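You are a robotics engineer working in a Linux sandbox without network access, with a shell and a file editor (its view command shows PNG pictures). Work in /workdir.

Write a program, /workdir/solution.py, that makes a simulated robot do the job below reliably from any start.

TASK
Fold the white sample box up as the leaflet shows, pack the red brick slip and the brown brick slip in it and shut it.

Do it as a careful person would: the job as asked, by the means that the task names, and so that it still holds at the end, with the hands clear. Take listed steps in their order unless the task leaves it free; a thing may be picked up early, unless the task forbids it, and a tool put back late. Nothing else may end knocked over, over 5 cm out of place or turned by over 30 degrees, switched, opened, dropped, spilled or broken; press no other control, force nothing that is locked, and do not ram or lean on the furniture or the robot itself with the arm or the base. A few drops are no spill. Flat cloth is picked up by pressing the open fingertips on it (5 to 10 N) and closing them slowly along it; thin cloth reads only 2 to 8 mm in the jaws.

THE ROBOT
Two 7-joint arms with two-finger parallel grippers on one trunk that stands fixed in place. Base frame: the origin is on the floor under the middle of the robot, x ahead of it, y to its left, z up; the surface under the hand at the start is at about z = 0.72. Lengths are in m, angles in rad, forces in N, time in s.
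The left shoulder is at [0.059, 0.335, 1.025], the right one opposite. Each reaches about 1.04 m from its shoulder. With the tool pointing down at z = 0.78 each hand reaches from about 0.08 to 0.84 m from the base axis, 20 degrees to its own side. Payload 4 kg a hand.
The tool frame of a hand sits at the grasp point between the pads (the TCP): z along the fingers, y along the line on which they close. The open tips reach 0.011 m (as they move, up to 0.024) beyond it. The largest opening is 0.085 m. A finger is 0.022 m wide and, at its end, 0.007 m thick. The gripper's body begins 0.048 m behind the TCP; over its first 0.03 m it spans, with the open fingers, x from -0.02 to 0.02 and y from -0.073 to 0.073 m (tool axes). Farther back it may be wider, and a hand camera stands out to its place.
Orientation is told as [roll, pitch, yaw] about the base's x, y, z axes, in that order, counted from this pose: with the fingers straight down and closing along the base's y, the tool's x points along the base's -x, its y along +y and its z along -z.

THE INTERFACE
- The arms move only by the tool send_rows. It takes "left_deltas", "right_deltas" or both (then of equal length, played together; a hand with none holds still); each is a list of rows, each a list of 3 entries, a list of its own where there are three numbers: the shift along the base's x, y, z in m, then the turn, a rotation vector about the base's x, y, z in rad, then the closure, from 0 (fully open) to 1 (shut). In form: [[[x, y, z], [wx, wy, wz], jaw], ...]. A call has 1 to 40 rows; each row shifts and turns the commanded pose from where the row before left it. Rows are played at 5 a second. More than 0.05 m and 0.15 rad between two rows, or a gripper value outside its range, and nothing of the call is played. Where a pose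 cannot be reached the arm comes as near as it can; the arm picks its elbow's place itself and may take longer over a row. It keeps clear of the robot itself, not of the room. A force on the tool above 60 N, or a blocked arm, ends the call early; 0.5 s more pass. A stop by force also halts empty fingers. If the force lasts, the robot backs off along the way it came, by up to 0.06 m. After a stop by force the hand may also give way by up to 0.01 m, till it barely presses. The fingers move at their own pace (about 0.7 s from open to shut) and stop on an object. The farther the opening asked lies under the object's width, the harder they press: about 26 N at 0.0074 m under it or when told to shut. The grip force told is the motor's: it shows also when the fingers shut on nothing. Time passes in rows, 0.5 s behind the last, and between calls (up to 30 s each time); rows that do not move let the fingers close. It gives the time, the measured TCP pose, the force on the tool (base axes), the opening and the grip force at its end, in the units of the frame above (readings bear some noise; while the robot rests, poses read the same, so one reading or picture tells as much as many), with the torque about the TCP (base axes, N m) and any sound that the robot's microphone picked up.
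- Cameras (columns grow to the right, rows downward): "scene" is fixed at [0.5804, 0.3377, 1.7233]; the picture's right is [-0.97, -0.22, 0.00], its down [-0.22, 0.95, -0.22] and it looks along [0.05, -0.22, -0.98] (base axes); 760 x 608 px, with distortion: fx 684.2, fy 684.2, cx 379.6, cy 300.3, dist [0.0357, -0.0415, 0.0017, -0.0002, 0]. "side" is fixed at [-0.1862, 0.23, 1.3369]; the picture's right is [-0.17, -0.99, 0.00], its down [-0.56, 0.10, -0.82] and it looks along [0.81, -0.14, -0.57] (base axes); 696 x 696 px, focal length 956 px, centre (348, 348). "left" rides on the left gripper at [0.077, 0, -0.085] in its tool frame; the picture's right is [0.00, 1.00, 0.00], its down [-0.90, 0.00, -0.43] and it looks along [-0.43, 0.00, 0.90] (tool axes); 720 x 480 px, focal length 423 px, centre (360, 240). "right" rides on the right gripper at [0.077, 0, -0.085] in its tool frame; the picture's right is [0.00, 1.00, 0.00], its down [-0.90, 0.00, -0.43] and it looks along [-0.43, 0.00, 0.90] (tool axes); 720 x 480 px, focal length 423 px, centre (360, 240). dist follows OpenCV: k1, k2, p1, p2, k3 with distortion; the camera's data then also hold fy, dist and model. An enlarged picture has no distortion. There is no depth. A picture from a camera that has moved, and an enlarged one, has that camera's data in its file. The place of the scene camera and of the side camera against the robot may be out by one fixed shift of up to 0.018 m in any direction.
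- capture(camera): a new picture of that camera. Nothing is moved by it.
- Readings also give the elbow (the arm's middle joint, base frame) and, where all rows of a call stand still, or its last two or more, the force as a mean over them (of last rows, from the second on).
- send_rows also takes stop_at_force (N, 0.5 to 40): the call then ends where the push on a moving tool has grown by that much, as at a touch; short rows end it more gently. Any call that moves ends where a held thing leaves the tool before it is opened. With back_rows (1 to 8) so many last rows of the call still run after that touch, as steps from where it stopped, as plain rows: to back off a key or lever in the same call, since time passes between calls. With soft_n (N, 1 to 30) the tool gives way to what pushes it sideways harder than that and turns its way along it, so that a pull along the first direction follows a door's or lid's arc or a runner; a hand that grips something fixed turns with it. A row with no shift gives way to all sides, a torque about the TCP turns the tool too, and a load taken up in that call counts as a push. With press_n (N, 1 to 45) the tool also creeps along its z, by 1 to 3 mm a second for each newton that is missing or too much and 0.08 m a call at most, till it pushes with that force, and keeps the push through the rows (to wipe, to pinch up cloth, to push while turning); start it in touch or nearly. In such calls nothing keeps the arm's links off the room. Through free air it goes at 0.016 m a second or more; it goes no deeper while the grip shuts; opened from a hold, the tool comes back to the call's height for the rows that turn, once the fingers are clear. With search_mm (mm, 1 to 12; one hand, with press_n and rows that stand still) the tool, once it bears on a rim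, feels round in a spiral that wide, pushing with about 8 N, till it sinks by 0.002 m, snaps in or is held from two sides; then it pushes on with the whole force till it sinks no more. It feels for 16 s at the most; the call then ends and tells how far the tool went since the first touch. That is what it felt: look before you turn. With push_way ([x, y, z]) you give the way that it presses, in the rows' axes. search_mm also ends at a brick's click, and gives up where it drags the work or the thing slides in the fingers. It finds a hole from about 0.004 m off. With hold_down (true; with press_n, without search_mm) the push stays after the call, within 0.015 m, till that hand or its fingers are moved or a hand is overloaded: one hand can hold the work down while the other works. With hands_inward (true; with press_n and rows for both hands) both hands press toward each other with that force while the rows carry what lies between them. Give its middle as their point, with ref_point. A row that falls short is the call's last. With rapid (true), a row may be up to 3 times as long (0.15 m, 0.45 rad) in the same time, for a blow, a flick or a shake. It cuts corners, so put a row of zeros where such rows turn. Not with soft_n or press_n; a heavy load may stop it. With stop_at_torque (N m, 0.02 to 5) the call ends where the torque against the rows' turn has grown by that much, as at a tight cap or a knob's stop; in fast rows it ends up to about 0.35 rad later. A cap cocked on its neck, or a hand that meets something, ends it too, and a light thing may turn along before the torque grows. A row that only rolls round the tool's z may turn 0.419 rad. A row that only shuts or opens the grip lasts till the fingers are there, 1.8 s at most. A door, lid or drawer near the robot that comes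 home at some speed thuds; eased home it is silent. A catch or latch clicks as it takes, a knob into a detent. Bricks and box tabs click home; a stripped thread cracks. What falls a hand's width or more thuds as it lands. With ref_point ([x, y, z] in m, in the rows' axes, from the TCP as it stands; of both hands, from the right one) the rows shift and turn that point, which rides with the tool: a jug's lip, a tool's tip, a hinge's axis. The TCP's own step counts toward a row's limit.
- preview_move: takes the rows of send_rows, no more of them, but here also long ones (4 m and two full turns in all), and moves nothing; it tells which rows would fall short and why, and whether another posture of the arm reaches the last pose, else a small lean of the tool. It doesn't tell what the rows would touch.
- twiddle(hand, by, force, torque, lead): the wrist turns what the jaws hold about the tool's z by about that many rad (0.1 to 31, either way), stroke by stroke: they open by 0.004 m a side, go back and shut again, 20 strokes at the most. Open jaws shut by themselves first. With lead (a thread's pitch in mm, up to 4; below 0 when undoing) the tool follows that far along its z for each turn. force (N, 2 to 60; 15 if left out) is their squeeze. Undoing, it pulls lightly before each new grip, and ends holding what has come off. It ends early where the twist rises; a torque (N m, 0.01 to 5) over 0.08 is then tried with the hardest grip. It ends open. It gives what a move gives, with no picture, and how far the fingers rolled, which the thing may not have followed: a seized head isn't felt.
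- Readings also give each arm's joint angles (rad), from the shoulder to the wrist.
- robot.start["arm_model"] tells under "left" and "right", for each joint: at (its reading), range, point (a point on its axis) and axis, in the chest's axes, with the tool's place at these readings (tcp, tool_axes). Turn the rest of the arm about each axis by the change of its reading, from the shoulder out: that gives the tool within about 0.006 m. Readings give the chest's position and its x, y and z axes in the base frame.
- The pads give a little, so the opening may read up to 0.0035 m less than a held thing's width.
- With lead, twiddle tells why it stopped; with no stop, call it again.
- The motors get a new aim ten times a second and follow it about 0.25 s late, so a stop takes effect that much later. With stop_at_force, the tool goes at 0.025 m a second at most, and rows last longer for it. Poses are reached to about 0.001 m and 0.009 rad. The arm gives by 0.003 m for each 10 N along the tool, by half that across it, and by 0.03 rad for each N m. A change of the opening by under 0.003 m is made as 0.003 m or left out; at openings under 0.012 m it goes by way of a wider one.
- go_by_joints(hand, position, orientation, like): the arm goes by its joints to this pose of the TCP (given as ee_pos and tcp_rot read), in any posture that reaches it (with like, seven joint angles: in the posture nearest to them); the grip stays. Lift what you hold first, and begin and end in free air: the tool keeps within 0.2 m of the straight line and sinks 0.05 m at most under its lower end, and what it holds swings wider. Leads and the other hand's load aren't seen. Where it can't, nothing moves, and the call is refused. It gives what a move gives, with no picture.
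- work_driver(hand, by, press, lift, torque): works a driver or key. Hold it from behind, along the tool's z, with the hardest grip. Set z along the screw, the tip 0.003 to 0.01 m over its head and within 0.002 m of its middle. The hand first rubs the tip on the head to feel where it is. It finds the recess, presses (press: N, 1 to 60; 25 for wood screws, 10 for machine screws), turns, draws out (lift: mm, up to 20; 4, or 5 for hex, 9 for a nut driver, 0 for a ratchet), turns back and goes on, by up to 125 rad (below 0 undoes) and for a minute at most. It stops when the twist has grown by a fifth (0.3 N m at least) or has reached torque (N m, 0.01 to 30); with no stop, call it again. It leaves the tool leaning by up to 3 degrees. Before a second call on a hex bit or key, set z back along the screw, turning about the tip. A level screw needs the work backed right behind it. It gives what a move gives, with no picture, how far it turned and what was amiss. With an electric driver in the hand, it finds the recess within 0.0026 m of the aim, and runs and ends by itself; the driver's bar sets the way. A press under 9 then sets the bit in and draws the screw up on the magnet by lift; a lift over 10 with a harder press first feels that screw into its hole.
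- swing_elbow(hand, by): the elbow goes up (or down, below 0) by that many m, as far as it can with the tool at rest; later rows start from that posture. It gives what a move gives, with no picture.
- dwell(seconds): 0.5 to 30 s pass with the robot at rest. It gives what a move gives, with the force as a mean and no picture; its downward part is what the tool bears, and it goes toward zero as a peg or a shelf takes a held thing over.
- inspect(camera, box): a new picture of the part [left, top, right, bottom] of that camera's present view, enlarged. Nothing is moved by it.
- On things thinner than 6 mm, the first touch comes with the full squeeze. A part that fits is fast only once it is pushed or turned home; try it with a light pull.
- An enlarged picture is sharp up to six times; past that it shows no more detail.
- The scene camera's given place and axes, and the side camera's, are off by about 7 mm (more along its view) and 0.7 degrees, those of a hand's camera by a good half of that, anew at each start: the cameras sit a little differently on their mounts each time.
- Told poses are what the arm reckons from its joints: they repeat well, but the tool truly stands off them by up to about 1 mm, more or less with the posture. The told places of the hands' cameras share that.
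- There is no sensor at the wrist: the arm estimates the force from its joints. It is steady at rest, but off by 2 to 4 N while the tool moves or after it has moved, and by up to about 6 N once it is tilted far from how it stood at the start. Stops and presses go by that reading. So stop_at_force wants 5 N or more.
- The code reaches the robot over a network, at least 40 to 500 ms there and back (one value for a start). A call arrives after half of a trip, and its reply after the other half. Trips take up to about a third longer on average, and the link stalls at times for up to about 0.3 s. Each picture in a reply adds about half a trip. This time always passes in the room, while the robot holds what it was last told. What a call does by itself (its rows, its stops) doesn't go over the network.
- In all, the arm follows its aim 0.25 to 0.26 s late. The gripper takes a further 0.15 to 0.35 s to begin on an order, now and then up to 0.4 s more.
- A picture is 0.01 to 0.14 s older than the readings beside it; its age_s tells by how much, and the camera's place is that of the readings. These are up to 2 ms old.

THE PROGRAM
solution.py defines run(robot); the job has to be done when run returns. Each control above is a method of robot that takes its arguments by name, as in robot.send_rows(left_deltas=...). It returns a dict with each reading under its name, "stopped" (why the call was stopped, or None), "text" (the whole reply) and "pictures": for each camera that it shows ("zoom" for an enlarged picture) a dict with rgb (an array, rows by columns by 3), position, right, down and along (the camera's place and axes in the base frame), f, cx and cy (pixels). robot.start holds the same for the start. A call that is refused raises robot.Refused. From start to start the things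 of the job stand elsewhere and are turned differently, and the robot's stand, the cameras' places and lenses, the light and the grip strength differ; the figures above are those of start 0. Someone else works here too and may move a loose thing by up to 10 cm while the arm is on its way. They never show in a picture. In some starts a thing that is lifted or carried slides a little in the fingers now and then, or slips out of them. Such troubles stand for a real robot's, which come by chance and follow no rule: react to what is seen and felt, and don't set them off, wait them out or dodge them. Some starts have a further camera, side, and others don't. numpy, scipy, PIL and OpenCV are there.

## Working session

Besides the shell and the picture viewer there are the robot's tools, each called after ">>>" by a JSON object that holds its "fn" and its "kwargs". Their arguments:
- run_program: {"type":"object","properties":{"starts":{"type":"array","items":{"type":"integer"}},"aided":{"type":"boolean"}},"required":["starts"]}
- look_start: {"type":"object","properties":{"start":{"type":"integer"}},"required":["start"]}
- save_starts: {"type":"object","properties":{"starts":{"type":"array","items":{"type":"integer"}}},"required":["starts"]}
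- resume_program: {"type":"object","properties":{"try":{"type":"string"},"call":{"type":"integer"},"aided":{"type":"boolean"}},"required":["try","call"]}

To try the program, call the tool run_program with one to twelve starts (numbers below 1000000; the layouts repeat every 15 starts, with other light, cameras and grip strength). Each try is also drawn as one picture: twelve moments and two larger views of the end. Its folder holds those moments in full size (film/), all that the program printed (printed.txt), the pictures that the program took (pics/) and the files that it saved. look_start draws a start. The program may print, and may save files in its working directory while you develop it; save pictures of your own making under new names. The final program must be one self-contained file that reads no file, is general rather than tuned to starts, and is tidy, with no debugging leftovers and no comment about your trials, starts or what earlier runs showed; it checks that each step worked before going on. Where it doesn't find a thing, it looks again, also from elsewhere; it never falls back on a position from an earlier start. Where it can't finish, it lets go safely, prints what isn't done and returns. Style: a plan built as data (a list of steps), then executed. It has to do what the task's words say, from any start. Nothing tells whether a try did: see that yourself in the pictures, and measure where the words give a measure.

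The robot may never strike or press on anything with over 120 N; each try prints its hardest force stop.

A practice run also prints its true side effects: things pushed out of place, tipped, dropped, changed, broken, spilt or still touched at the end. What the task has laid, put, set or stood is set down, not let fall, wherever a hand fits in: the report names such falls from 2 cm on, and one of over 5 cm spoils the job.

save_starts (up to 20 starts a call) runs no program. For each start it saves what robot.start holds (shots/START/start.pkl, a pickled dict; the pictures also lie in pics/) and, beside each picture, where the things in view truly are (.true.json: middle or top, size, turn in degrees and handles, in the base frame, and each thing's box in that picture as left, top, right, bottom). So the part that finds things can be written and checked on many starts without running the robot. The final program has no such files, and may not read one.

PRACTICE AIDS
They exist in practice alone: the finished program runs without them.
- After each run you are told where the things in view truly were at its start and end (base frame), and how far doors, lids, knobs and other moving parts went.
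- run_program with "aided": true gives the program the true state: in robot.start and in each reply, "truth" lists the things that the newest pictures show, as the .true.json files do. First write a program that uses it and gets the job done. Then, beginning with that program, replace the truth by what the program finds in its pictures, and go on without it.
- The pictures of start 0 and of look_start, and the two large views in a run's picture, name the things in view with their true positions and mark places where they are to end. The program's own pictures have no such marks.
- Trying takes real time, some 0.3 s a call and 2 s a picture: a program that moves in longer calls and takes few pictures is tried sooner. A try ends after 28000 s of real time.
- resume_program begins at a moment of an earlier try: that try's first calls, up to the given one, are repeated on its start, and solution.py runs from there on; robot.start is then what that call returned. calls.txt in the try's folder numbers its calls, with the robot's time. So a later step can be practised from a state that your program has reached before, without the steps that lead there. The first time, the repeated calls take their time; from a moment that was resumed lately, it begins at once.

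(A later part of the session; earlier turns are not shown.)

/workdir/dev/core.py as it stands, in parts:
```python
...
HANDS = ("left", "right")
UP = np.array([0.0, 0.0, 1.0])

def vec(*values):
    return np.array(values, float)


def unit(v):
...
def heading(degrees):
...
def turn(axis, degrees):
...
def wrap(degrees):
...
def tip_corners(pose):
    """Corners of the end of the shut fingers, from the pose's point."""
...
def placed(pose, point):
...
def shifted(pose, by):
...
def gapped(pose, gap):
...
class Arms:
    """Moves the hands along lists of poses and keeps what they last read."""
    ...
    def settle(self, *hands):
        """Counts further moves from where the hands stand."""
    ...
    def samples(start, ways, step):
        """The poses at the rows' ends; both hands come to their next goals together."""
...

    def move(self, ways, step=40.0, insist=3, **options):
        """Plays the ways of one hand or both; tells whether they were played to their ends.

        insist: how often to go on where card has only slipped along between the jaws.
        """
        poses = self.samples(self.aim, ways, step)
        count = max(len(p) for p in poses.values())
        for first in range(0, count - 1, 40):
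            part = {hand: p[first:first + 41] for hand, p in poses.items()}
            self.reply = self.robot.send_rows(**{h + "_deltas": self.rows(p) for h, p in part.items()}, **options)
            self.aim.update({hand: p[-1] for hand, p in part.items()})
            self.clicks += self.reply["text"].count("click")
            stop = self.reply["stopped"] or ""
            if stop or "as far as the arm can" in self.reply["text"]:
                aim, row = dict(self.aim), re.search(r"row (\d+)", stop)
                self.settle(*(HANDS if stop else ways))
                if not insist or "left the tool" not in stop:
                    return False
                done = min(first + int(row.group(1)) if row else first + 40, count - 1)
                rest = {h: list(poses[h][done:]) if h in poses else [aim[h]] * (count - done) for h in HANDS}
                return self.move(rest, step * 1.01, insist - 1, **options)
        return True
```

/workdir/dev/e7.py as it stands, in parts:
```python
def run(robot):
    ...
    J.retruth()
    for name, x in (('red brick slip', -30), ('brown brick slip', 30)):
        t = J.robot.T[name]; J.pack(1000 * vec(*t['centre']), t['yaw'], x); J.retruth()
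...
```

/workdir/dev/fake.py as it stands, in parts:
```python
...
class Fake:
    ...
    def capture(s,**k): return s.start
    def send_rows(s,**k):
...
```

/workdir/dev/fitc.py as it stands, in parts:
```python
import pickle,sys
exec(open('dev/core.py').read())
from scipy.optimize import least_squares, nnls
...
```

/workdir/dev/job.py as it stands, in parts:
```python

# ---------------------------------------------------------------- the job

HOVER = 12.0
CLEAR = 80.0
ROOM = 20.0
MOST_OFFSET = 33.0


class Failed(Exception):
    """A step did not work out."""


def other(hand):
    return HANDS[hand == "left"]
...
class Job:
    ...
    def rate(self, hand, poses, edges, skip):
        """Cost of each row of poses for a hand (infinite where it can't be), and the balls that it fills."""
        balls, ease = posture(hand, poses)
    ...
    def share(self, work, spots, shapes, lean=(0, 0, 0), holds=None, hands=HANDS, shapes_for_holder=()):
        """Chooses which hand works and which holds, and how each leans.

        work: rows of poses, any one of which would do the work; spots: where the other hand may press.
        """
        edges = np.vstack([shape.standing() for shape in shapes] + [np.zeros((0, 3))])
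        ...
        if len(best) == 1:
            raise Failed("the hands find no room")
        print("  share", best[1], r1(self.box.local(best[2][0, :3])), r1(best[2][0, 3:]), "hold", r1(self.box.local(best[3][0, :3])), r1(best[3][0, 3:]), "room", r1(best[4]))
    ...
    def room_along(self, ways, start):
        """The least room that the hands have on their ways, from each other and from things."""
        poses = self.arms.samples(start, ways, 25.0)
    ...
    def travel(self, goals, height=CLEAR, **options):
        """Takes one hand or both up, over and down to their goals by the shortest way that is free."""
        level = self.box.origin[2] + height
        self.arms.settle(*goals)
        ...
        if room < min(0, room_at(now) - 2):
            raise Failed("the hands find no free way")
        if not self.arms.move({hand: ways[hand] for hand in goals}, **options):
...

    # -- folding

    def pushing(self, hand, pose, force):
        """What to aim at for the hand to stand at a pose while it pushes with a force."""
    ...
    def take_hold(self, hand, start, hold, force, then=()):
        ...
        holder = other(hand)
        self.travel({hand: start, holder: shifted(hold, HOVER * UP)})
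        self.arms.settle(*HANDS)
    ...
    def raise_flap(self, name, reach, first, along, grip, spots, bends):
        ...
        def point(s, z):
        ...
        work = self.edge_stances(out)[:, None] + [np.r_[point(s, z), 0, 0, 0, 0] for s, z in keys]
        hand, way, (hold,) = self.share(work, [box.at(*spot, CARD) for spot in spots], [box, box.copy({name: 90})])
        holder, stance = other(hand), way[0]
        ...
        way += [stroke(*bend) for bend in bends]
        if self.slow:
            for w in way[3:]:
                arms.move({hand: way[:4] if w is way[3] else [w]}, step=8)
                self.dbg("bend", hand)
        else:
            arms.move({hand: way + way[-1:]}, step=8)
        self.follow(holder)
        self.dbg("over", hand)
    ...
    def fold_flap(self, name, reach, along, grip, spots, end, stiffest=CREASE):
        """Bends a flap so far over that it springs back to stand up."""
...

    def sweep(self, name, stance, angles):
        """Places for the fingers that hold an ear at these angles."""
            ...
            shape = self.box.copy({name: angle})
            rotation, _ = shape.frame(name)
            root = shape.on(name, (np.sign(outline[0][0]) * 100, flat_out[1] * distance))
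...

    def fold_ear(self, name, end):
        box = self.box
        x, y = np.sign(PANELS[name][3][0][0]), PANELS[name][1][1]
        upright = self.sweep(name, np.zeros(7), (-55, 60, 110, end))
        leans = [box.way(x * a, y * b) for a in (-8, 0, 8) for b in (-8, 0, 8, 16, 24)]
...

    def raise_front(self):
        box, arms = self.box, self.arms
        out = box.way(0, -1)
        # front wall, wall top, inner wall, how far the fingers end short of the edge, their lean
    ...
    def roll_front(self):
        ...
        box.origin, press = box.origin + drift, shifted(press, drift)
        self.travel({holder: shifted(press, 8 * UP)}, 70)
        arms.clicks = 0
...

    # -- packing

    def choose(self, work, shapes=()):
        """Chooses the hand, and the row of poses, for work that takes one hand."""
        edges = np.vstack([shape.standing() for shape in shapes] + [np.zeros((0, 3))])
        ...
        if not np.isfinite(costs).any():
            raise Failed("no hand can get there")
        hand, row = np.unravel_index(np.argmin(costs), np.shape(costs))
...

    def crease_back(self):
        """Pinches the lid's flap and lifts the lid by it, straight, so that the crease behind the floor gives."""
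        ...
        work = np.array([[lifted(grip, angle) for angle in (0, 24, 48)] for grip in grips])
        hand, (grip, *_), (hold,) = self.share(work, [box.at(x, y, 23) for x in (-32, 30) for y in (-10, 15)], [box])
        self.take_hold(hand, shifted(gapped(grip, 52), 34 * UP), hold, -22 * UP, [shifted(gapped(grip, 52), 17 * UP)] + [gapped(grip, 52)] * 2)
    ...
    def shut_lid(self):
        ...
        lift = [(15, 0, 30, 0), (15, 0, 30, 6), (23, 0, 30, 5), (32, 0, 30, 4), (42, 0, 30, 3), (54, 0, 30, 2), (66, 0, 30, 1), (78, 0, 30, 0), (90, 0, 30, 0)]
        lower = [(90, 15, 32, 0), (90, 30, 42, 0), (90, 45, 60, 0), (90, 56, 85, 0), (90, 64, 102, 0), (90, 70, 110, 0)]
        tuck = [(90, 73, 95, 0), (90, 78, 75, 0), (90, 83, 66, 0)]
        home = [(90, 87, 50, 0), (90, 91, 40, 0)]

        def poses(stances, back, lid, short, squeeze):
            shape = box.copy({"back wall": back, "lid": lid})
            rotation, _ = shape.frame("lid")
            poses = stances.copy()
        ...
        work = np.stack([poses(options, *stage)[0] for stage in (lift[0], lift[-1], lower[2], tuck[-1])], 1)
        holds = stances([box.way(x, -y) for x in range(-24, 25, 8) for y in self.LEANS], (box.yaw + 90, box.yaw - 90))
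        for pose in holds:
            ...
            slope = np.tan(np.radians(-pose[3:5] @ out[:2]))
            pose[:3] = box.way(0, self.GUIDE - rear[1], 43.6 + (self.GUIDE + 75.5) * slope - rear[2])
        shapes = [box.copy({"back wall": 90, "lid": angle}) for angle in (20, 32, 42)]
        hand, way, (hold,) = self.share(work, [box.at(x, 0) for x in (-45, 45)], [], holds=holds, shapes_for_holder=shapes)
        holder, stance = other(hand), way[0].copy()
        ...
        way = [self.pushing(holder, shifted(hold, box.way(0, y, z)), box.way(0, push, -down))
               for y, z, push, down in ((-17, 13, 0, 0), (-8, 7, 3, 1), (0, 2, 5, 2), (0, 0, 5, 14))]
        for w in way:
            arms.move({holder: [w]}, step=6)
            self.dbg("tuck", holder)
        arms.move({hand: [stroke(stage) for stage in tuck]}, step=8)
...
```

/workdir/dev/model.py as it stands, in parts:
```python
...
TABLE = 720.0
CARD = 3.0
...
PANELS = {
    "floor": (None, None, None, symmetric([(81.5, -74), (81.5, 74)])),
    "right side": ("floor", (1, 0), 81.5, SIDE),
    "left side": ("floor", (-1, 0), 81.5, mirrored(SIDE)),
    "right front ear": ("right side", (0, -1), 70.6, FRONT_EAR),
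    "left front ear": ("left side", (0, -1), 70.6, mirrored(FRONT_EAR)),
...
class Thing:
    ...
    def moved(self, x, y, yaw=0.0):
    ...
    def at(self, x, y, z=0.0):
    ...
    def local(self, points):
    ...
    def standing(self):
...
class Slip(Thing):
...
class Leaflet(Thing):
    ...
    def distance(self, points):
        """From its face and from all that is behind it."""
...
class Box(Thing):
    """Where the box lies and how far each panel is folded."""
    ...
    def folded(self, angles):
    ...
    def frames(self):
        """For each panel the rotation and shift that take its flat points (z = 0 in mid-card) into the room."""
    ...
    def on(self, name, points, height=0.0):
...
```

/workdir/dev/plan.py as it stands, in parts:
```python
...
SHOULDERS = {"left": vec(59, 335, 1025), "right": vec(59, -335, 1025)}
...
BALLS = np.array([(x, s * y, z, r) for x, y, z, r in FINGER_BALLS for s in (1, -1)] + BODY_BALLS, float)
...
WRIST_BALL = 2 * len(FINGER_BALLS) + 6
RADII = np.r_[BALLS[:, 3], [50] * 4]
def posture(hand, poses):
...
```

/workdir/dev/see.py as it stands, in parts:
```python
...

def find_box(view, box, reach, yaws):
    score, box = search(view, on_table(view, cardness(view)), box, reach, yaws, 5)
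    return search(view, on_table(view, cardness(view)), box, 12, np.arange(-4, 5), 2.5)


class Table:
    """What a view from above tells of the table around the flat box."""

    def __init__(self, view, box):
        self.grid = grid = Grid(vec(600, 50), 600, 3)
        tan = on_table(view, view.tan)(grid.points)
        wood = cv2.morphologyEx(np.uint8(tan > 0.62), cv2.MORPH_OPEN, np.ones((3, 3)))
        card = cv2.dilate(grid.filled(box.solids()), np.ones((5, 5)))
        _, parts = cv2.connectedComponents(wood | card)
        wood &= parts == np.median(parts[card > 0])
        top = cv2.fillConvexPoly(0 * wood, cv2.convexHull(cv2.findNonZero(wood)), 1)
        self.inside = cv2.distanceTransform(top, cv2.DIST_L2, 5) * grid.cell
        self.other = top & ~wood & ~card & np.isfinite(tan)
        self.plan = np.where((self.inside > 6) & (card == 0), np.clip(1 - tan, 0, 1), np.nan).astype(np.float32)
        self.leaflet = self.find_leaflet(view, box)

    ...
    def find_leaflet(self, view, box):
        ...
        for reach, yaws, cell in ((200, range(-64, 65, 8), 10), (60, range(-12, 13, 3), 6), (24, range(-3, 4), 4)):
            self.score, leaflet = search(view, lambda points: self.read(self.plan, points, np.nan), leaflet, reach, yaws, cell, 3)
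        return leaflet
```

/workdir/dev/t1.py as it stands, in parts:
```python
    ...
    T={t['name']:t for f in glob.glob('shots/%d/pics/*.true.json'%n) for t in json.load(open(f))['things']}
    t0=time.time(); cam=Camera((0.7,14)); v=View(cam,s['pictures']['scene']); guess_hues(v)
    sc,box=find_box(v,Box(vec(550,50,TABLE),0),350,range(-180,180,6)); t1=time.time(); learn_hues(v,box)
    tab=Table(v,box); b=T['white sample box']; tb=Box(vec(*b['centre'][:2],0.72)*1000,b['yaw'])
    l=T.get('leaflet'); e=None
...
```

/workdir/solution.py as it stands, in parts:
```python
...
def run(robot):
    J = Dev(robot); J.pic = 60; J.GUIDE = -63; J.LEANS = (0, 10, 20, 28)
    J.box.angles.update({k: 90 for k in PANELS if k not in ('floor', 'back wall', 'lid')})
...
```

```bash
cd /workdir; python3 - <<'E'
s=open('dev/see.py').read()
s=s.replace('''def find_box(view, box, reach, yaws):
    score, box = search(view, on_table(view, cardness(view)), box, reach, yaws, 5)
    return search(view, on_table(view, cardness(view)), box, 12, np.arange(-4, 5), 2.5)
''','''def find_box(view, box, reach, yaws):
    """Card differs from the table in hue, and from the floor beyond the table in brightness."""
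    wood = view.light[view.tan > 0.6]
    bright = np.clip((view.light - (np.median(wood) if len(wood) else 0)) / 0.35, 0, 1)
    feature = on_table(view, cardness(view) * np.float32(0.4 + 0.6 * bright))
    _, box = search(view, feature, box, reach, yaws, 5)
    return search(view, feature, box, 12, range(-4, 5), 2.5)


def find_slip(view, colour, near, reach):
    tan = view.tan
    image = np.clip((tan - 1.7) / 0.5, 0, 1) if colour == "red" else np.clip((tan - 1.03) / 0.27, 0, 1) * (tan < 1.85)
    _, slip = search(view, on_table(view, image), Slip(near, 0), reach, range(-90, 90, 10), 4, 2)
    return search(view, on_table(view, image), slip, 9, range(-8, 9, 2), 1.5)
''')
s=s.replace("self.score, leaflet = search","_, leaflet = search")
s=s.replace('''        self.other = top & ~wood & ~card & np.isfinite(tan)
''','''        self.other = top & ~wood & ~card & np.isfinite(tan)
        self.clear = cv2.distanceTransform(1 - (self.other & (self.inside > 9)), cv2.DIST_L2, 5) * grid.cell
''')
open('dev/see.py','w').write(s)

s=open('dev/core.py').read()
a=s.index('    def move(self, ways')
s=s[:a]+'''    def move(self, ways, step=40.0, insist=3, **options):
        """Plays the ways of one hand or both, to their ends or to a touch that was asked for.

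        insist: how often to go on where card has only slipped along between the jaws.
        """
        poses = self.samples(self.aim, ways, step)
        count = max(len(p) for p in poses.values())
        for first in range(0, count - 1, 40):
            part = {hand: p[first:first + 41] for hand, p in poses.items()}
            self.reply = self.robot.send_rows(**{h + "_deltas": self.rows(p) for h, p in part.items()}, **options)
            self.aim.update({hand: p[-1] for hand, p in part.items()})
            self.clicks += self.reply["text"].count("click")
            stop = self.reply["stopped"] or ""
            if stop or "as far as the arm can" in self.reply["text"]:
                aim, row = dict(self.aim), re.search(r"row (\\d+)", stop)
                self.settle(*(HANDS if stop else ways))
                if "stop_at_force" in options:
                    return
                if not insist or "left the tool" not in stop:
                    raise Failed(stop or "a hand could not get there")
                done = min(first + int(row.group(1)) if row else first + 40, count - 1)
                rest = {h: list(poses[h][done:]) if h in poses else [aim[h]] * (count - done) for h in HANDS}
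                return self.move(rest, step * 1.01, insist - 1, **options)

    def balls(self, *hands):
        """Centres and radii of balls that cover these hands and their arms as they stand."""
        balls = []
        for hand in hands:
            centres = posture(hand, self.pose(hand))[0][:len(BALLS)]
            elbow = 1000 * vec(*self.reply[hand + "_elbow"])
            arm = np.vstack([np.linspace(centres[WRIST_BALL], elbow, 7), np.linspace(elbow, SHOULDERS[hand], 9)])
            balls += list(np.c_[centres, BALLS[:, 3]]) + list(np.c_[arm, [62] * len(arm)])
        return balls
'''
s=s.replace('''def vec(*values):''','''class Failed(Exception):
    """A step did not work out."""


def vec(*values):''',1)
open('dev/core.py','w').write(s)
E
cat > dev/eyes.py <<'E'


# ---------------------------------------------------------------- getting about

HOVER = 12.0
CLEAR = 80.0
ROOM = 20.0
MOST_OFFSET = 33.0
RIGHTMOST = -470.0
NOTHING = np.zeros((0, 3))


def other(hand):
    return HANDS[hand == "left"]


def side_of(hand):
    return 1 if hand == "left" else -1


def lowest(pose):
    return -tip_corners(pose)[:, 2].min()


class Mover:
    """Chooses postures and ways for the hands among the things that are known."""

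    def __init__(self, robot):
        self.arms = Arms(robot)
        self.box, self.table, self.slips = None, None, {}
        self.tried = []

    def room_from_things(self, balls):
        room = balls[..., 1] - RIGHTMOST
        if self.table and self.table.leaflet:
            room = np.minimum(room, self.table.leaflet.distance(balls))
        return (room - RADII).min(-1)

    def rate(self, hand, poses, edges=NOTHING, skip=0):
        """Cost of each row of poses for a hand (infinite where it can't be), and the balls that it fills."""
        balls, ease = posture(hand, poses)
        ease = ease.min(1)
        room = np.minimum(self.room_from_things(balls).min(1), room_from(edges, balls, skip).min(1) + 4)
        cost = abs(poses[:, 0, 5] - self.arms.aim[hand][5]) / 200 - np.minimum(ease, 15) / 10 - np.minimum(room, 20) / 10
        for tried_by, yaw in self.tried:
            cost += 1.2 * (tried_by == hand) * (abs(poses[:, 0, 5] - yaw) < 45)
        return np.where((ease > 0) & (room > 5), cost, np.inf), balls

    def choose(self, work, shapes=()):
        """Chooses the hand, and the row of poses, for work that takes one hand."""
        edges = np.vstack([shape.standing() for shape in shapes] + [NOTHING])
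        costs = [self.rate(hand, work, edges, 8)[0] + np.linalg.norm(work[..., 3:5], axis=-1).mean(1) / 6
                 + abs(np.diff(work[..., 5])).sum(1) / 200 for hand in HANDS]
        if not np.isfinite(costs).any():
            raise Failed("no hand can get there")
        hand, row = np.unravel_index(np.argmin(costs), np.shape(costs))
        self.chosen = HANDS[hand], work[row, 0, 5]
        return HANDS[hand], work[row]

    def share(self, work, spots, shapes, lean=(0, 0, 0), holds=None, hands=HANDS, overhead=NOTHING):
        """Chooses which hand works and which holds, and how each leans.

        work: rows of poses, any one of which would do the work; spots: where the other hand may press.
        """
        edges = np.vstack([shape.standing() for shape in shapes] + [NOTHING])
        if holds is None:
            holds = stances(leans_around((0, 12, 22, 32, 42)), np.arange(0, 360, 30))
            holds = holds[abs((holds[:, 3:5] * heading(holds[:, 5] + 90)[:, :2]).sum(1)) < 17]
            holds[:, 2] = [lowest(pose) for pose in holds]
        spots = np.reshape(spots, (len(spots), -1, 3))
        holds = np.vstack([holds[:, None] + np.pad(spot, ((0, 0), (0, 4))) for spot in spots])
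        best = (np.inf,)
        for hand in hands:
            work_cost, work_balls = self.rate(hand, work, edges, 8)
            work_cost += np.linalg.norm(work[:, 0, 3:5] - lean[:2], axis=1) / 10
            hold_cost, hold_balls = self.rate(other(hand), holds, np.vstack([edges, overhead]))
            hold_cost += (holds[:, 0, 3:5] ** 2).sum(1) / 700
            usable = np.argsort(hold_cost)[:min(np.isfinite(hold_cost).sum(), 600)]
            for i in np.argsort(work_cost)[:30]:
                if not len(usable) or work_cost[i] + hold_cost[usable[0]] - 4 >= best[0]:
                    break
                room = room_between(hold_balls[usable], work_balls[i]).min(1)
                apart = (work_balls[i, 0, :, 1] - hold_balls[usable, 0, :, 1]) * side_of(hand)
                crossed = np.maximum(100 - apart[:, WRIST_BALL], 0) + np.maximum(-apart[:, 0], 0)
                cost = work_cost[i] + hold_cost[usable] - np.minimum(room, 36) / 9 + crossed / 40
                cost[(room < 12) | (apart[:, WRIST_BALL] < 0)] = np.inf
                if cost.min() < best[0]:
                    best = cost.min(), hand, work[i], holds[usable[cost.argmin()]]
        if len(best) == 1:
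            raise Failed("the hands find no room")
        self.chosen = best[1], best[2][0, 5]
        return best[1:]

    def room_along(self, ways, start):
        """The least room that the hands have on their ways, from each other and from things."""
        poses = self.arms.samples(start, ways, 25.0)
        balls, room = {}, 999.0
        for hand in HANDS:
            balls[hand], ease = posture(hand, poses[hand])
            room = min(room, self.room_from_things(balls[hand]).min() + 10, 3 * (ease.min() - min(ease[0], 0)) + 45)
        return min(room, room_between(*balls.values()).min()), len(poses["left"])

    def travel(self, goals, level=None):
        """Takes one hand or both up, over and down to their goals by the shortest way that is free."""
        level = level or max(TABLE + CLEAR, self.box.edges()[:, 2].max() + 30)
        self.arms.settle(*goals)
        now = {hand: self.arms.pose(hand) for hand in HANDS}
        random = np.random.default_rng(0)

        def raised(poses):
            lift = max(level - min(poses[hand][2] for hand in goals), 0)
            return {**now, **{h: shifted(poses[h], UP * np.clip(level + 70 - poses[h][2], 0, lift)) for h in goals}}

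        first, last, end = raised(now), raised(goals), {**now, **goals}

        def via(hand, share, swerve):
            pose = first[hand] + (last[hand] - first[hand]) * share
            pose[3:5] *= random.choice([0.0, 1.0])
            return shifted(pose, swerve)

        def detours():
            yield []
            for hand in goals:
                yield [{**first, hand: last[hand]}]
            for count in range(400):
                size, stops = min(60 + 2 * count, 260), 1 + count % 3
                swerves = {h: size * random.random() * random.uniform((-1, 0, 0), (0.3, 1, 0.7)) * (1, side_of(h), 1) for h in HANDS}
                shares = {h: np.sort(np.clip(random.uniform(-0.5, 1.5, stops), 0, 1)) for h in goals}
                yield [{**now, **{h: via(h, shares[h][i], swerves[h]) for h in goals}} for i in range(stops)]

        def room_at(poses):
            return self.room_along({hand: [poses[hand]] for hand in HANDS}, poses)[0]

        best = (np.inf, -1.0, None)
        wanted = min([ROOM] + [room_at(poses) - 2 for poses in (now, first, last, end)])
        for count, stages in enumerate(detours()):
            ways = {h: [stage[h] for stage in [first] + stages + [last, end]] for h in HANDS}
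            room, rows = self.room_along(ways, now)
            best = min(best, (rows + 4 * max(wanted - room, 0), room, ways), key=lambda option: option[0])
            if best[1] >= wanted and not 2 < count < 60:
                break
        _, self.room, ways = best
        if self.room < min(0, room_at(now) - 2):
            raise Failed("the hands find no free way")
        self.arms.move({hand: ways[hand] for hand in goals}, step=48)

    def upright(self, hand, point):
        """The pose at a point that asks the least turning of an idle hand."""
        line = point - SHOULDERS[hand]
        ahead = np.degrees(np.arctan2(line[1], line[0]))
        return np.r_[point, 0, 0, np.clip(self.arms.aim[hand][5], ahead - 130, ahead + 130), 0]

    def aside(self, hand):
        return self.upright(hand, vec(420, 400, 920) if hand == "left" else vec(270, -290, 1010))


# ---------------------------------------------------------------- keeping track of things

class Watcher(Mover):
    """Finds the things, and keeps what is known of them up to date."""

    def __init__(self, robot):
        super().__init__(robot)
        self.cameras = {name: Camera((0.4, 4) if name in HANDS else (0.7, 14)) for name in robot.start["pictures"]}

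    def view(self, name):
        picture = self.arms.robot.capture(camera=name)["pictures"][name]
        view = View(self.cameras[name], picture, self.arms.balls(*(hand for hand in HANDS if hand != name)))
        if view.camera.hues is None:
            guess_hues(view)
        return view

    def wide_views(self):
        """Views of the whole table, one after the other for as long as more are asked for."""
        self.travel({"left": self.upright("left", vec(220, 590, 1020)), "right": self.aside("right")}, 1010)
        yield from (self.view(name) for name in ("scene", "side") if name in self.cameras)
        self.travel({hand: vec(560, 40 + 130 * side_of(hand), 1030, 0, 0, 0, 0) for hand in HANDS}, 1010)
        yield from map(self.view, HANDS)

    def overlook(self, centre, turned=False):
        """Views from both hands, side by side above a point."""
        goals = {}
        for hand in HANDS:
            yaws = [yaw for yaw in range(-180, 181, 30) if -0.6 < side_of(hand) * heading(yaw)[1] < 0.9
                    and (not turned or abs(wrap(yaw - self.arms.aim[hand][5])) > 140)]
            poses = np.array([np.r_[centre + 25 * heading(yaw) + (-back, 130 * side_of(hand), 200), 0, 0, yaw, 0]
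                              for back in (0, 60, 120, 200) for yaw in yaws])
            poses[:, 2] = max(poses[0, 2], self.box.edges()[:, 2].max() + 70)
            goals[hand] = poses[np.argmin(self.rate(hand, poses[:, None])[0] + np.repeat(range(4), len(yaws)))]
        self.travel(goals)
        return [self.view(hand) for hand in HANDS]

    def survey(self):
        """Finds the flat box, the table and the slips, and learns how the cameras sit."""
        for wide in self.wide_views():
            score, rough = find_box(wide, Box(vec(550, 50, TABLE), 0), 350, range(-180, 180, 6))
            if score > 0.3:
                break
        else:
            raise Failed("the flat box is nowhere to be seen")
        learn_hues(wide, rough)
        self.box, self.table = rough, Table(wide, rough)
        views = self.overlook(rough.at(0, 30)) + self.overlook(rough.at(0, 30), turned=True)
        _, box = max((find_box(view, rough, 130, range(-30, 31, 6)) for view in views[2:]), key=lambda found: found[0])
        for view in views[2:]:
            learn_hues(view, box)
        wide.camera.error[3:] += wide.mount[0] @ (box.origin - rough.origin)
        for camera in (self.cameras[hand] for hand in HANDS):
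            camera.error = np.zeros(6)
        box, share = fit(views + [wide], cardness, box, (14, 8, 4, 3), {view.camera: None for view in views + [wide]})
        if share < 0.6 or np.linalg.norm(wide.camera.error[3:]) > 55:
            wide.camera.error = np.zeros(6)
            raise Failed("the views of the box do not agree")
        self.box, self.table = box, Table(wide, box)
        for colour in ("red", "brown"):
            self.spot_slip(colour, [wide], vec(500, 0, TABLE), 380)

    def spot_slip(self, colour, views, near, reach):
        """Looks for a slip around a point; tells whether it was seen."""
        score, slip = max((find_slip(view, colour, near, reach) for view in views), key=lambda found: found[0])
        if score > 0.5:
            slip.origin[2] = TABLE + CARD * (abs(self.box.local(slip.origin)[:2]) < 70).all()
            self.slips[colour] = slip
        return score > 0.5

    def seek_slip(self, colour):
        if not any(self.spot_slip(colour, [view], vec(500, 0, TABLE), 380) for view in self.wide_views()):
            raise Failed(f"the {colour} slip is nowhere to be seen")

    def look(self, panels=(), centre=(0, 20)):
        """Measures where the box lies, how far the given panels are folded, and where the slips lie."""
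        views = self.overlook(self.box.at(*centre))
        self.box = self.measure(views, panels)
        for colour, slip in list(self.slips.items()):
            self.spot_slip(colour, views, slip.origin * (1, 1, 0) + TABLE * UP, 130)

    def approach(self, goals):
        """Takes the hands to their goals, and makes sure on the way that the box still lies where it was seen."""
        self.travel({hand: shifted(pose, UP * max(TABLE + 95 - pose[2], 0)) for hand, pose in goals.items()})
        self.verify([self.view(hand) for hand in goals])
        self.arms.move({hand: [pose] for hand, pose in goals.items()})
E
python3 - <<'E'
import re
s=open('/workdir/dev/job_054.bak').read()
a=s.index('    # -- folding\n'); s=s[a:]
# drop the debugging hooks
s=re.sub(r'\n *self\.dbg\(.*','',s)
s=s.replace('''        if self.slow:
            for w in way[3:]:
                arms.move({hand: way[:4] if w is way[3] else [w]}, step=8)
        else:
            arms.move({hand: way + way[-1:]}, step=8)
''','''        arms.move({hand: way + way[-1:]}, step=8)
''')
s=s.replace('''        if self.slow:
            for i in range(0, 15, 2):
                self.arms.move({hand: way[max(i - 1, 0):i + 1]}, step=12)
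        self.arms.move({hand: way[-1:] * 2 if self.slow else way + way[-1:]}, step=9)
''','''        self.arms.move({hand: way + way[-1:]}, step=9)
''')
s=s.replace('box.copy({','box.folded({').replace('self.box.origin[2]','TABLE').replace('box.origin[2]','TABLE')
s=s.replace('shape.frame(name)','shape.frames()[name]').replace('shape.frame("lid")','shape.frames()["lid"]')
s=s.replace('self.travel({hand: start, holder: shifted(hold, HOVER * UP)})','self.approach({hand: start, holder: shifted(hold, HOVER * UP)})')
s=s.replace('self.travel({holder: shifted(press, 8 * UP)}, 70)','self.travel({holder: shifted(press, 8 * UP)}, TABLE + 70)')
a=s.index('    # -- packing\n'); b=s.index('    def crease_back')
new='''    # -- moving things

    def carry(self, colour, goal, opened):
        """Takes a slip to the place of another one, which is only thought of, and sets it down there."""
        arms = self.arms

        def grip(slip, yaw, tilt):
            return np.r_[slip.origin + UP * (5 + abs(tilt) / 5), heading(yaw)[:2] * tilt, yaw, 0]

        def route(slip, first, last, tilt):
            line = np.linspace(slip.origin, goal.origin, 7)
            things = [self.box] + [s for name, s in self.slips.items() if name != colour]
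            edges = np.vstack([thing.edges() for thing in things])
            level = max([TABLE + CARD, *edges[distances(edges[:, :2], line[:, :2]).min(1) < 62, 2]]) + 6
            over = [grip(Slip((x, y, level), 0), yaw, tilt) for (x, y, _), yaw in zip(line, np.linspace(first, last, 7))]
            return [gapped(grip(slip, first, tilt), 76), *over, grip(goal, last, tilt)]

        for _ in range(3):
            if colour not in self.slips:
                self.seek_slip(colour)
            slip = self.slips[colour]
            options = [(first, last, tilt) for tilt in (0, -8, 8, -16, 16, -24, 24)
                       for first in stances([(0, 0)], (slip.yaw, slip.yaw + 180))[:, 5]
                       for last in stances([(0, 0)], (goal.yaw, goal.yaw + 180))[:, 5] if abs(last - first) < 200]
            hand, way = self.choose(np.array([route(slip, *option) for option in options]))
            self.travel({hand: shifted(way[0], 85 * UP), other(hand): self.aside(other(hand))})
            if not self.spot_slip(colour, [self.view(hand)], slip.origin * (1, 1, 0) + TABLE * UP, 60):
                del self.slips[colour]
                continue
            seen = self.slips[colour]
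            twist = wrap(2 * (seen.yaw - slip.yaw)) / 2
            if np.linalg.norm(seen.origin - slip.origin) < 15 and abs(twist) < 12:
                break
        else:
            raise Failed(f"the {colour} slip does not lie where it was seen")
        pick, *over, put = route(seen, way[0, 5] + twist, way[-1, 5], way[0, 3:5] @ heading(way[0, 5])[:2])
        arms.move({hand: [shifted(pick, 30 * UP)]})
        arms.move({hand: [pick, pick, gapped(pick, 0)]}, step=12)
        if abs(arms.width(hand) - Slip.WIDTH) > 4:
            raise Failed(f"the jaws missed the {colour} slip")
        self.slips[colour] = goal
        arms.move({hand: over}, step=25, insist=0)
        if abs(arms.width(hand) - Slip.WIDTH) > 4:
            raise Failed(f"the {colour} slip has left the jaws")
        arms.move({hand: [shifted(put, 8 * UP)]}, step=15, insist=0)
        arms.move({hand: [shifted(put, -8 * UP)]}, step=3, stop_at_force=6)
        arms.settle(hand)
        free = gapped(arms.aim[hand], opened)
        arms.move({hand: [free] * 3 + [shifted(free, 50 * UP)]}, step=15)
        return hand

    def pack(self, colour):
        """Lays a slip in the box; the first one is pushed to the side, to leave the fingers room for the second."""
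        box, arms = self.box, self.arms
        beside = [box.local(slip.origin)[0] for name, slip in self.slips.items() if name != colour and self.holds(name)]
        x = -30 * np.sign(beside[0]) if beside else -30
        hand = self.carry(colour, Slip(box.at(x, 5, CARD), box.yaw + 90), 56)
        if not beside:
            wedge = np.r_[box.at(-x, 5, 10), 0, 0, arms.aim[hand][5], 14]
            arms.move({hand: [shifted(wedge, 45 * UP), shifted(wedge, 35 * UP), wedge]
                       + [gapped(wedge, gap) for gap in (30, 40, 48, 54, 59, 59, 50)] + [shifted(gapped(wedge, 50), 45 * UP)]}, step=15)

    def holds(self, colour):
        if colour not in self.slips:
            return False
        x, y, _ = self.box.local(self.slips[colour].edges()).T
        return abs(x).max() < 84 and -72 < y.min() and y.max() < 76

    def hinders(self, points, margin=0):
        """Whether a slip with these edges lies where the fingers have to go."""
        x, y, _ = np.moveaxis(self.box.local(points), -1, 0)
        return np.any([(abs(x) < wide + margin) & (front - margin < y) & (y < back + margin) for wide, front, back in WORK_ZONES], (0, -1))

    def clear_slips(self, margin):
        """Sets slips that are in the way down on the nearest free part of the table."""
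        table = self.table
        for colour, slip in list(self.slips.items()):
            if not self.hinders(slip.edges(), margin):
                continue
            places = Grid(slip.origin, 300, 15).points.reshape(-1, 3)
            others = np.vstack([s.edges() for name, s in self.slips.items() if name != colour] + [1e4 * UP])
            best = (np.inf, None)
            for twist in range(-90, 90, 15):
                edges = places[:, None] + slip.moved(0, 0, twist).edges() - slip.origin
                free = (~self.hinders(edges, 30) & (table.read(table.inside, edges).min(1) > 12)
                        & (table.read(table.clear, edges).min(1) > 45) & (distances(edges, others).min((1, 2)) > 30)
                        & (places[:, 1] > -260) & (np.linalg.norm(places[:, :2], axis=1) < 640))
                cost = np.where(free, np.linalg.norm(places - slip.origin, axis=1) + abs(twist) / 3, np.inf)
                best = min(best, (cost.min(), Slip(places[cost.argmin()], slip.yaw + twist)), key=lambda option: option[0])
            if np.isfinite(best[0]):
                self.carry(colour, best[1], 76)

    def faults(self, places, yaw, spots):
        """For each place of the box: how many mm it, and fingers at these spots, lack of table or of room."""
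        table = self.table
        shape = Box((0, 0, TABLE), yaw, self.box.angles)
        fingers, card, floor = (places[:, None] * (1, 1, 0) + points for points in (
            np.array([shape.at(*spot) for spot in spots]), shape.edges()[::3], shape.on("floor", PANELS["floor"][3])))
        lacks = [9 - table.read(table.inside, fingers), 5 - table.read(table.inside, floor)]
        if table.leaflet:
            lacks += [36 - table.leaflet.distance(fingers), 7 - table.leaflet.distance(card)]
        return sum(np.maximum(lack.max(1), 0) for lack in lacks)

    def make_room(self, spots):
        """Clears the slips away, and slides the box under a finger if there is no room at these spots."""
        box = self.box
        places = Grid(box.origin, 60, 4).points.reshape(-1, 3)
        faults = self.faults(places, box.yaw, spots)
        shift = places[np.argmin(faults + np.linalg.norm(places - box.origin, axis=1) / 8)] - box.origin
        shift = shift * 1.1 + 3 * unit(shift) if faults[len(places) // 2] > faults.min() + 3 else 0 * shift
        self.clear_slips(np.linalg.norm(shift) / 2)
        if shift.any():
            presses = stances([(0, 0)], range(0, 360, 30)) + np.r_[box.at(0, 20, CARD), 0, 0, 0, 0]
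            hand, (press, end) = self.choose(np.stack([presses, presses + np.r_[shift, 0, 0, 0, 0]], 1), [box])
            self.travel({other(hand): self.aside(other(hand))})
            self.approach({hand: shifted(press, HOVER * UP)})
            force = 7 * unit(shift) - 24 * UP
            self.arms.move({hand: [press, self.pushing(hand, press, -24 * UP)] + [self.pushing(hand, end, force)] * 2
                            + [end, shifted(end, HOVER * UP)]}, step=6)
            self.box = box.moved(*shift[:2])
            self.look()

    def draw_near(self):
        """Slides the packed box by its front wall to where both hands can work all around its lid."""
        box, arms = self.box, self.arms
        places, best = Grid(box.origin, 300, 10).points.reshape(-1, 3), (np.inf, None)
        for twist in range(-40, 41, 5):
            lid = places + box.moved(0, 0, twist).way(0, 182)
            cost = (np.linalg.norm((lid - LID_PLACE)[:, :2] * (1, 0.5), axis=1) ** 2 / 900 + abs(twist) / 20
                    + (wrap(box.yaw + twist - LID_YAW) / 16) ** 2 + 3 * self.faults(places, box.yaw + twist, LID_SPOTS)
                    + self.faults((places + box.origin) / 2, box.yaw + twist / 2, [(0, 0)]))
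            best = min(best, (cost.min(), box.moved(*(places[cost.argmin()] - box.origin)[:2], twist)), key=lambda option: option[0])
        goal = best[1]
        if np.linalg.norm(goal.at(0, 182) - box.at(0, 182)) < 30 and self.faults(box.origin[None], box.yaw, LID_SPOTS) < 4:
            return
        work = [[np.r_[shape.at(0, -70.6, 26), 0, 0, yaw + shape.yaw - box.yaw, 28] for shape in (box, goal)]
                for yaw in stances([(0, 0)], (box.yaw, box.yaw + 180))[:, 5]]
        hand, (grip, end) = self.choose(np.array(work))
        self.travel({other(hand): self.aside(other(hand))})
        self.approach({hand: shifted(grip, 30 * UP)})
        arms.move({hand: [grip, gapped(grip, 0)]}, step=12)
        if not 5 < arms.width(hand) < 14:
            raise Failed("the jaws missed the front wall")
        self.box = goal
        self.slips = {name: Slip(goal.at(*box.local(s.origin)), s.yaw + goal.yaw - box.yaw) for name, s in self.slips.items()}
        arms.move({hand: [gapped(end, 0)] * 3 + [end, shifted(end, 35 * UP)]}, step=12)

    # -- the lid

    def fold_lid_flap(self, name):
        """The lid's wings are pressed flat; its flap is left springy, since that is what keeps the lid shut."""
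        x = PANELS[name][1][0]
        if x:
            self.fold_flap(name, 29.8, (0, 190), 25, [(-x * a, y) for a in (0, 12, 25) for y in (170, 190)], 172)
        else:
            self.fold_flap(name, 29.8, (0, 0), 25, [(0, 135), (0, 160)], 110)

'''
s=s[:a]+new+s[b:]
s=s.replace('''    def sweep(self, name''','''    def fold_side(self, name):
        x = PANELS[name][1][0]
        self.make_room([(x * 129, -12), (x * 129, 12)])
        self.fold_flap(name, 39.5, (0, 0), 21, [(-x * a, 0) for a in (0, 25)], 163, 950)

    def sweep(self, name''')
s=s.replace('''    def fold_ear(self, name, end):
        box = self.box
        x, y = np.sign(PANELS[name][3][0][0]), PANELS[name][1][1]
''','''    def fold_ear(self, name):
        x, y = np.sign(PANELS[name][3][0][0]), PANELS[name][1][1]
        self.make_room([(x * 100, y * 95)])
        box, end = self.box, 163 + 3 * y
''')
s=s.replace('''    def raise_front(self):
''','''    def raise_front(self):
        self.make_room([(-12, -165), (12, -165)])
''')
s=s.replace('self.GUIDE','GUIDE').replace('self.LEANS','(0, 10, 20, 28)')
s=s.replace('''        shapes = [box.folded({"back wall": 90, "lid": angle}) for angle in (20, 32, 42)]
''','''        overhead = np.vstack([box.folded({"back wall": 90, "lid": angle}).edges() for angle in (20, 32, 42)])
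''').replace('holds=holds, shapes_for_holder=shapes)','holds=holds, overhead=overhead[overhead[:, 2] > TABLE + 70])')
s=s.replace('(90, 56, 85, 0), (90, 64, 102, 0), (90, 70, 110, 0)]','(90, 55, 85, 0), (90, 62, 102, 0), (90, 66, 110, 0)]')
s=s.replace('tuck = [(90, 73, 95, 0), (90, 78, 75, 0), (90, 83, 66, 0)]','tuck = [(90, 72, 95, 0), (90, 78, 75, 0), (90, 83, 66, 0)]')
s=s.replace('home = [(90, 87, 50, 0), (90, 91, 40, 0)]','home = [(90, 87, 50, 0), (90, 90, 40, 0)]')
s=s.replace('''        for w in way:
            arms.move({holder: [w]}, step=6)
''','''        arms.move({holder: [pose for pose in way for _ in range(2)]}, step=6)
''').replace('((-17, 13, 0, 0), (-8, 7, 3, 1), (0, 2, 5, 2), (0, 0, 5, 14))','((-17, 14, 0, 0), (-8, 11, 3, 0), (0, 8, 5, 1), (0, 0, 5, 14))')
s=s.replace('self.share(work, [box.at(x, y, 23) for x in (-32, 30) for y in (-10, 15)], [box])','self.share(work, spots, [box])')
s=s.replace('''        hand, (grip, *_), (hold,) = self.share(work, spots, [box])''','''        spots = [slip.at(along, 0, Slip.HEIGHT) for slip in self.slips.values() for along in (-12, 12)]
        hand, (grip, *_), (hold,) = self.share(work, spots, [box])''')
s=s.rstrip()+'''
        box.angles.update({"back wall": 90, "lid": 90, "lid flap": 90})

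    def let_go(self):
        """Sets down what is held, and takes both hands off the work."""
        arms = self.arms
        arms.settle(*HANDS)
        for hand in HANDS:
            pose, width = arms.pose(hand), arms.width(hand)
            if pose[6] == 0 and width > 40:
                arms.move({hand: [placed(pose, (*pose[:2], TABLE))]}, step=3, stop_at_force=6)
                arms.settle(hand)
            if 1.5 < width < 70:
                arms.move({hand: [gapped(arms.aim[hand], width + 12)] * 3})
        arms.move({hand: [shifted(arms.aim[hand], UP * np.clip(TABLE + 110 - arms.aim[hand][2], 0, 70))] for hand in HANDS}, step=12)
'''
head='''

# ---------------------------------------------------------------- the job

WORK_ZONES = [(162, -40, 40), (145, -125, 125), (45, -200, 0)]
LID_PLACE, LID_YAW = vec(585, 70, TABLE), -60.0
LID_SPOTS = [(x, y) for x in (-115, 115) for y in (178, 202)] + [(-12, 289), (12, 289)]
GUIDE = -63.0


class Job(Watcher):

'''
open('/workdir/dev/job.py','w').write(head+s)
E
cat > dev/steps.py <<'E'


# ---------------------------------------------------------------- the plan

def stands(least):
    return lambda job, name: job.box.angles[name] >= least


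def front_raised(job):
    angles = job.box.angles
    return angles["wall top"] + angles["inner wall"] >= 60 and angles["front wall"] >= 7


def front_locked(job):
    return job.box.angles["front wall"] >= 80 and job.arms.clicks > 0


def within_reach(job):
    return np.linalg.norm((job.box.at(0, 182) - LID_PLACE)[:2]) < 200


def lid_shut(job):
    return job.box.angles["back wall"] >= 84 and job.box.angles["back wall"] + job.box.angles["lid"] >= 176


TRAY, LID = (0, 20), (0, 150)
FRONT = ("front wall", "wall top", "inner wall")

# What is done, how, to what; which panels to measure afterwards and from above where; how to tell that it worked.
PLAN = [
    *[(f"fold the {name} up", Job.fold_side, (name,), (name,), TRAY, stands(66)) for name in ("left side", "right side")],
    *[(f"fold the {name} in", Job.fold_ear, (name,), (name,), TRAY, stands(66))
      for name in ("right back ear", "right front ear", "left front ear", "left back ear")],
    ("crease the front", Job.raise_front, (), FRONT, TRAY, front_raised),
    ("roll the front over the ears and lock it", Job.roll_front, (), FRONT, TRAY, front_locked),
    *[(f"pack the {colour} slip", Job.pack, (colour,), (), TRAY, Job.holds) for colour in ("red", "brown")],
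    ("bring the lid within reach", Job.draw_near, (), (), LID, within_reach),
    *[(f"fold the {name} up", Job.fold_lid_flap, (name,), (name,), LID, stands(least))
      for name, least in (("right lid wing", 76), ("left lid wing", 76), ("lid flap", 48))],
    ("crease the back wall", Job.crease_back, (), ("back wall", "lid"), LID, lambda job: job.box.angles["back wall"] >= 5),
    ("shut the lid", Job.shut_lid, (), ("back wall", "lid"), TRAY, lid_shut),
]
TRIES = 4


def attempt(job, words, action, *arguments):
    """Tells whether an action ran to its end; if not, the hands let go."""
    try:
        action(job, *arguments)
        return True
    except (Failed, job.arms.robot.Refused) as trouble:
        print(f"{words}: {trouble}")
    try:
        job.let_go()
    except (Failed, job.arms.robot.Refused) as trouble:
        print(f"letting go: {trouble}")
    return False


def execute(job, plan):
    """Works through the plan, and gives the steps that are not done."""
    if not any(attempt(job, "find the things", Job.survey) for _ in range(TRIES)):
        return plan
    return execute_steps(job, plan)


def execute_steps(job, plan):
    for index, (words, action, arguments, panels, centre, worked) in enumerate(plan):
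        job.tried = []
        for _ in range(TRIES):
            job.chosen = None
            attempt(job, words, action, *arguments)
            seen = any(attempt(job, "look at the box", Job.look, panels, centre) for _ in range(2))
            if seen and worked(job, *arguments):
                break
            if not seen:
                return plan[index:]
            job.tried += [job.chosen] if job.chosen else []
        else:
            return plan[index:]
    return []
E
cat > dev/dbg.py <<'E'

import pickle, sys
class Spy:
    """dev only: logs every reply, keeps the truth"""
    def __init__(s, robot):
        s.r = robot; s.start = robot.start; s.T = {}; s.Refused = robot.Refused; s.n = 0; s.note(robot.start)
    def note(s, r):
        for t in r.get('truth') or []: s.T[t['name'].replace('white sample box ', '')] = t
    def __getattr__(s, name):
        def call(**kw):
            r = getattr(s.r, name)(**kw); s.note(r); s.n += 1
            if name == 'send_rows' and not OFF: open('joints.txt', 'a').write(' '.join('%.4f' % v for h in HANDS for k in ('_ee_pos', '_tcp_rot', '_joint angles', '_elbow') for v in r[h + k]) + '\n')
            ex = [l for l in r['text'].split('\n') if l and not l.startswith(('left_', 'right_', 'time_s', 'chest', 'stops so far', 'left joints', 'right joints'))]
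            if ex and name not in ('capture', 'inspect') and not OFF: log('  [%d]' % s.n, ' | '.join(ex)[:220])
            return r
        return call
OFF = False
def log(*a):
    if OFF: print(*a)
    else: print(*a, file=open('log.txt', 'a'))
def r0(a): return '[' + ','.join('%.0f' % v for v in a).replace('-0,', '0,') + ']'
def r1(a): return '[' + ','.join('%.1f' % v for v in a) + ']'
def short(k): return ''.join(w[0] for w in k.split()) if k != 'lid' else 'lid'
E
cat > dev/truth.py <<'E'

ARM = None
class Dev(Job):
    seen = {}; shots = None; TRUE = True; verbose = False
    def __init__(s, robot):
        s.robot = robot = Spy(robot); s.data = []
        Job.__init__(s, robot)
        move = s.arms.move
        def logged(ways, *a, **k):
            try: return move(ways, *a, **k)
            finally:
                f = sys._getframe(1); A = s.arms
                if s.box and not OFF and f.f_code.co_name != 'move':
                    B = turn(UP, s.box.yaw)
                    log(' #%d t=%.0f %s:%d' % (s.robot.n, A.reply['time_s'], f.f_code.co_name, f.f_lineno), *['%s%s F%s w%.0f' % (h[0], r0(s.box.local(A.pose(h)[:3])), r0(A.force(h) @ B), A.width(h)) for h in HANDS], 'room %.0f' % s.room if f.f_code.co_name == 'travel' else '')
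        s.arms.move = logged
    def true_box(s):
        b = s.robot.T['white sample box']
        return Box(vec(1000 * b['centre'][0], 1000 * b['centre'][1], TABLE), b['yaw'], {**(s.box.angles if s.box else {}), **{k: t['now'] for k, t in s.robot.T.items() if k in PANELS}})
    def report(s, tag):
        if 'white sample box' not in s.robot.T: return log(tag, r1(s.box.origin[:2]), '%.1f' % s.box.yaw)
        t = s.true_box(); now = {k: round(v) for k, v in t.angles.items()}
        ch = ' '.join('%s=%d' % (short(k), v) for k, v in now.items() if abs(v - s.seen.get(k, 0)) > 2); s.seen = {k: v if abs(v - s.seen.get(k, 0)) > 2 else s.seen.get(k, 0) for k, v in now.items()}
        sl = ['%s%s e%.0f' % (c, r0(s.box.local(v.origin)[:2]), np.linalg.norm(v.origin[:2] - 1000 * vec(*s.robot.T[c + ' brick slip']['centre'][:2]))) for c, v in s.slips.items() if c + ' brick slip' in s.robot.T]
        log('%s t=%.0f box%s err%s %.1f' % (tag, s.arms.reply['time_s'], r0([*t.origin[:2], t.yaw]), r1(t.local(s.box.origin)[:2]), wrap(s.box.yaw - t.yaw)), ch, *sl)
    def view(s, name):
        v = Job.view(s, name); return v
    def keep(s, kind, views, **more):
        if OFF or 'white sample box' not in s.robot.T: return
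        t = s.true_box()
        s.data.append(dict(kind=kind, call=s.robot.n, cams=[k for v in views for k, c in s.cameras.items() if c is v.camera], balls={h: s.arms.balls(h) for h in HANDS},
                           errors={k: (c.error, c.hues) for k, c in s.cameras.items()}, belief=(s.box.origin.copy(), s.box.yaw, dict(s.box.angles)), truth=(t.origin, t.yaw, t.angles),
                           slips={c: s.robot.T.get(c + ' brick slip') for c in ('red', 'brown')}, **more))
        pickle.dump(s.data, open('data.pkl', 'wb'))
    def measure(s, views, panels):
        s.keep('look', views, panels=panels)
        box, share = fit(views, cardness, s.true_box(), (6, 3))
        log('   share %.2f' % share)
        return box if share > 0.5 else s.true_box()
    def verify(s, views):
        s.keep('verify', views)
        t = s.true_box()
        if np.linalg.norm(t.origin - s.box.origin) > 5: raise Failed('the box has been moved')
    def share(s, *a, **k):
        h, w, hold = Job.share(s, *a, **k)
        log('  share', h, r0(s.box.local(w[0, :3])), r0(w[0, 3:6]), 'hold', r0(s.box.local(hold[0, :3])), r0(hold[0, 3:6]), 'room %.0f' % room_between(posture(h, w)[0], posture(other(h), hold)[0]).min())
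        return h, w, hold
    def choose(s, *a, **k):
        h, w = Job.choose(s, *a, **k); log('  choose', sys._getframe(1).f_code.co_name, h, r0(w[0, :6]), r0(w[-1, :6])); return h, w
_look, _survey, _attempt = Watcher.look, Watcher.survey, attempt
def look(s, *a, **k): _look(s, *a, **k); s.report('LOOK')
def survey(s):
    _survey(s); s.report('SURVEY'); log('  cams', *[k + r1(c.error) for k, c in s.cameras.items()])
    if not OFF: pickle.dump(dict(errors={k: (c.error, c.hues) for k, c in s.cameras.items()}, table={k: (v if k not in ('grid', 'leaflet') else vars(v)) for k, v in vars(s.table).items()}), open('survey.pkl', 'wb'))
def attempt(job, words, action, *a):
    if words != 'look at the box': log('== %s (call %d)' % (words, job.robot.n))
    return _attempt(job, words, action, *a)
Job.look, Job.survey = look, survey
E
cat > dev/b.sh <<'E'
#!/bin/sh
cd /workdir; cat dev/core.py dev/model.py dev/plan.py dev/see.py dev/eyes.py dev/job.py dev/steps.py dev/dbg.py dev/truth.py dev/$1.py > solution.py; python3 -c "import ast;ast.parse(open('solution.py').read())"; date
E
cat > dev/e1.py <<'E'
def run(robot):
    J = Dev(robot); print('left:', execute(J, []))
    print(*[l for l in open('log.txt') if not l.startswith(' #')], sep='')
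E
python3 dev/t1.py | cut -c1-60 | head -3; dev/b.sh e1; grep -n "dbg\|slow" dev/job.py
```

```text
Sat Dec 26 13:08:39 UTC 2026Traceback (most recent call last):
  File "/workdir/dev/t1.py", line 15, in <module>
    print(n,'%.2f'%sc,(box.origin-tb.origin)[:2].round(),round(wrap(box.yaw-tb.yaw)),np.round(cam.hues,2),'leaf %.2f'%tab.score,e,'left',tab.read(tab.inside,np.array([box.at(0,0)])).round(),'t %.1f %.1f'%(t1-t0,time.time()-t1))
                                                                                                                      ^^^^^^^^^
AttributeError: 'Table' object has no attribute 'score'
```

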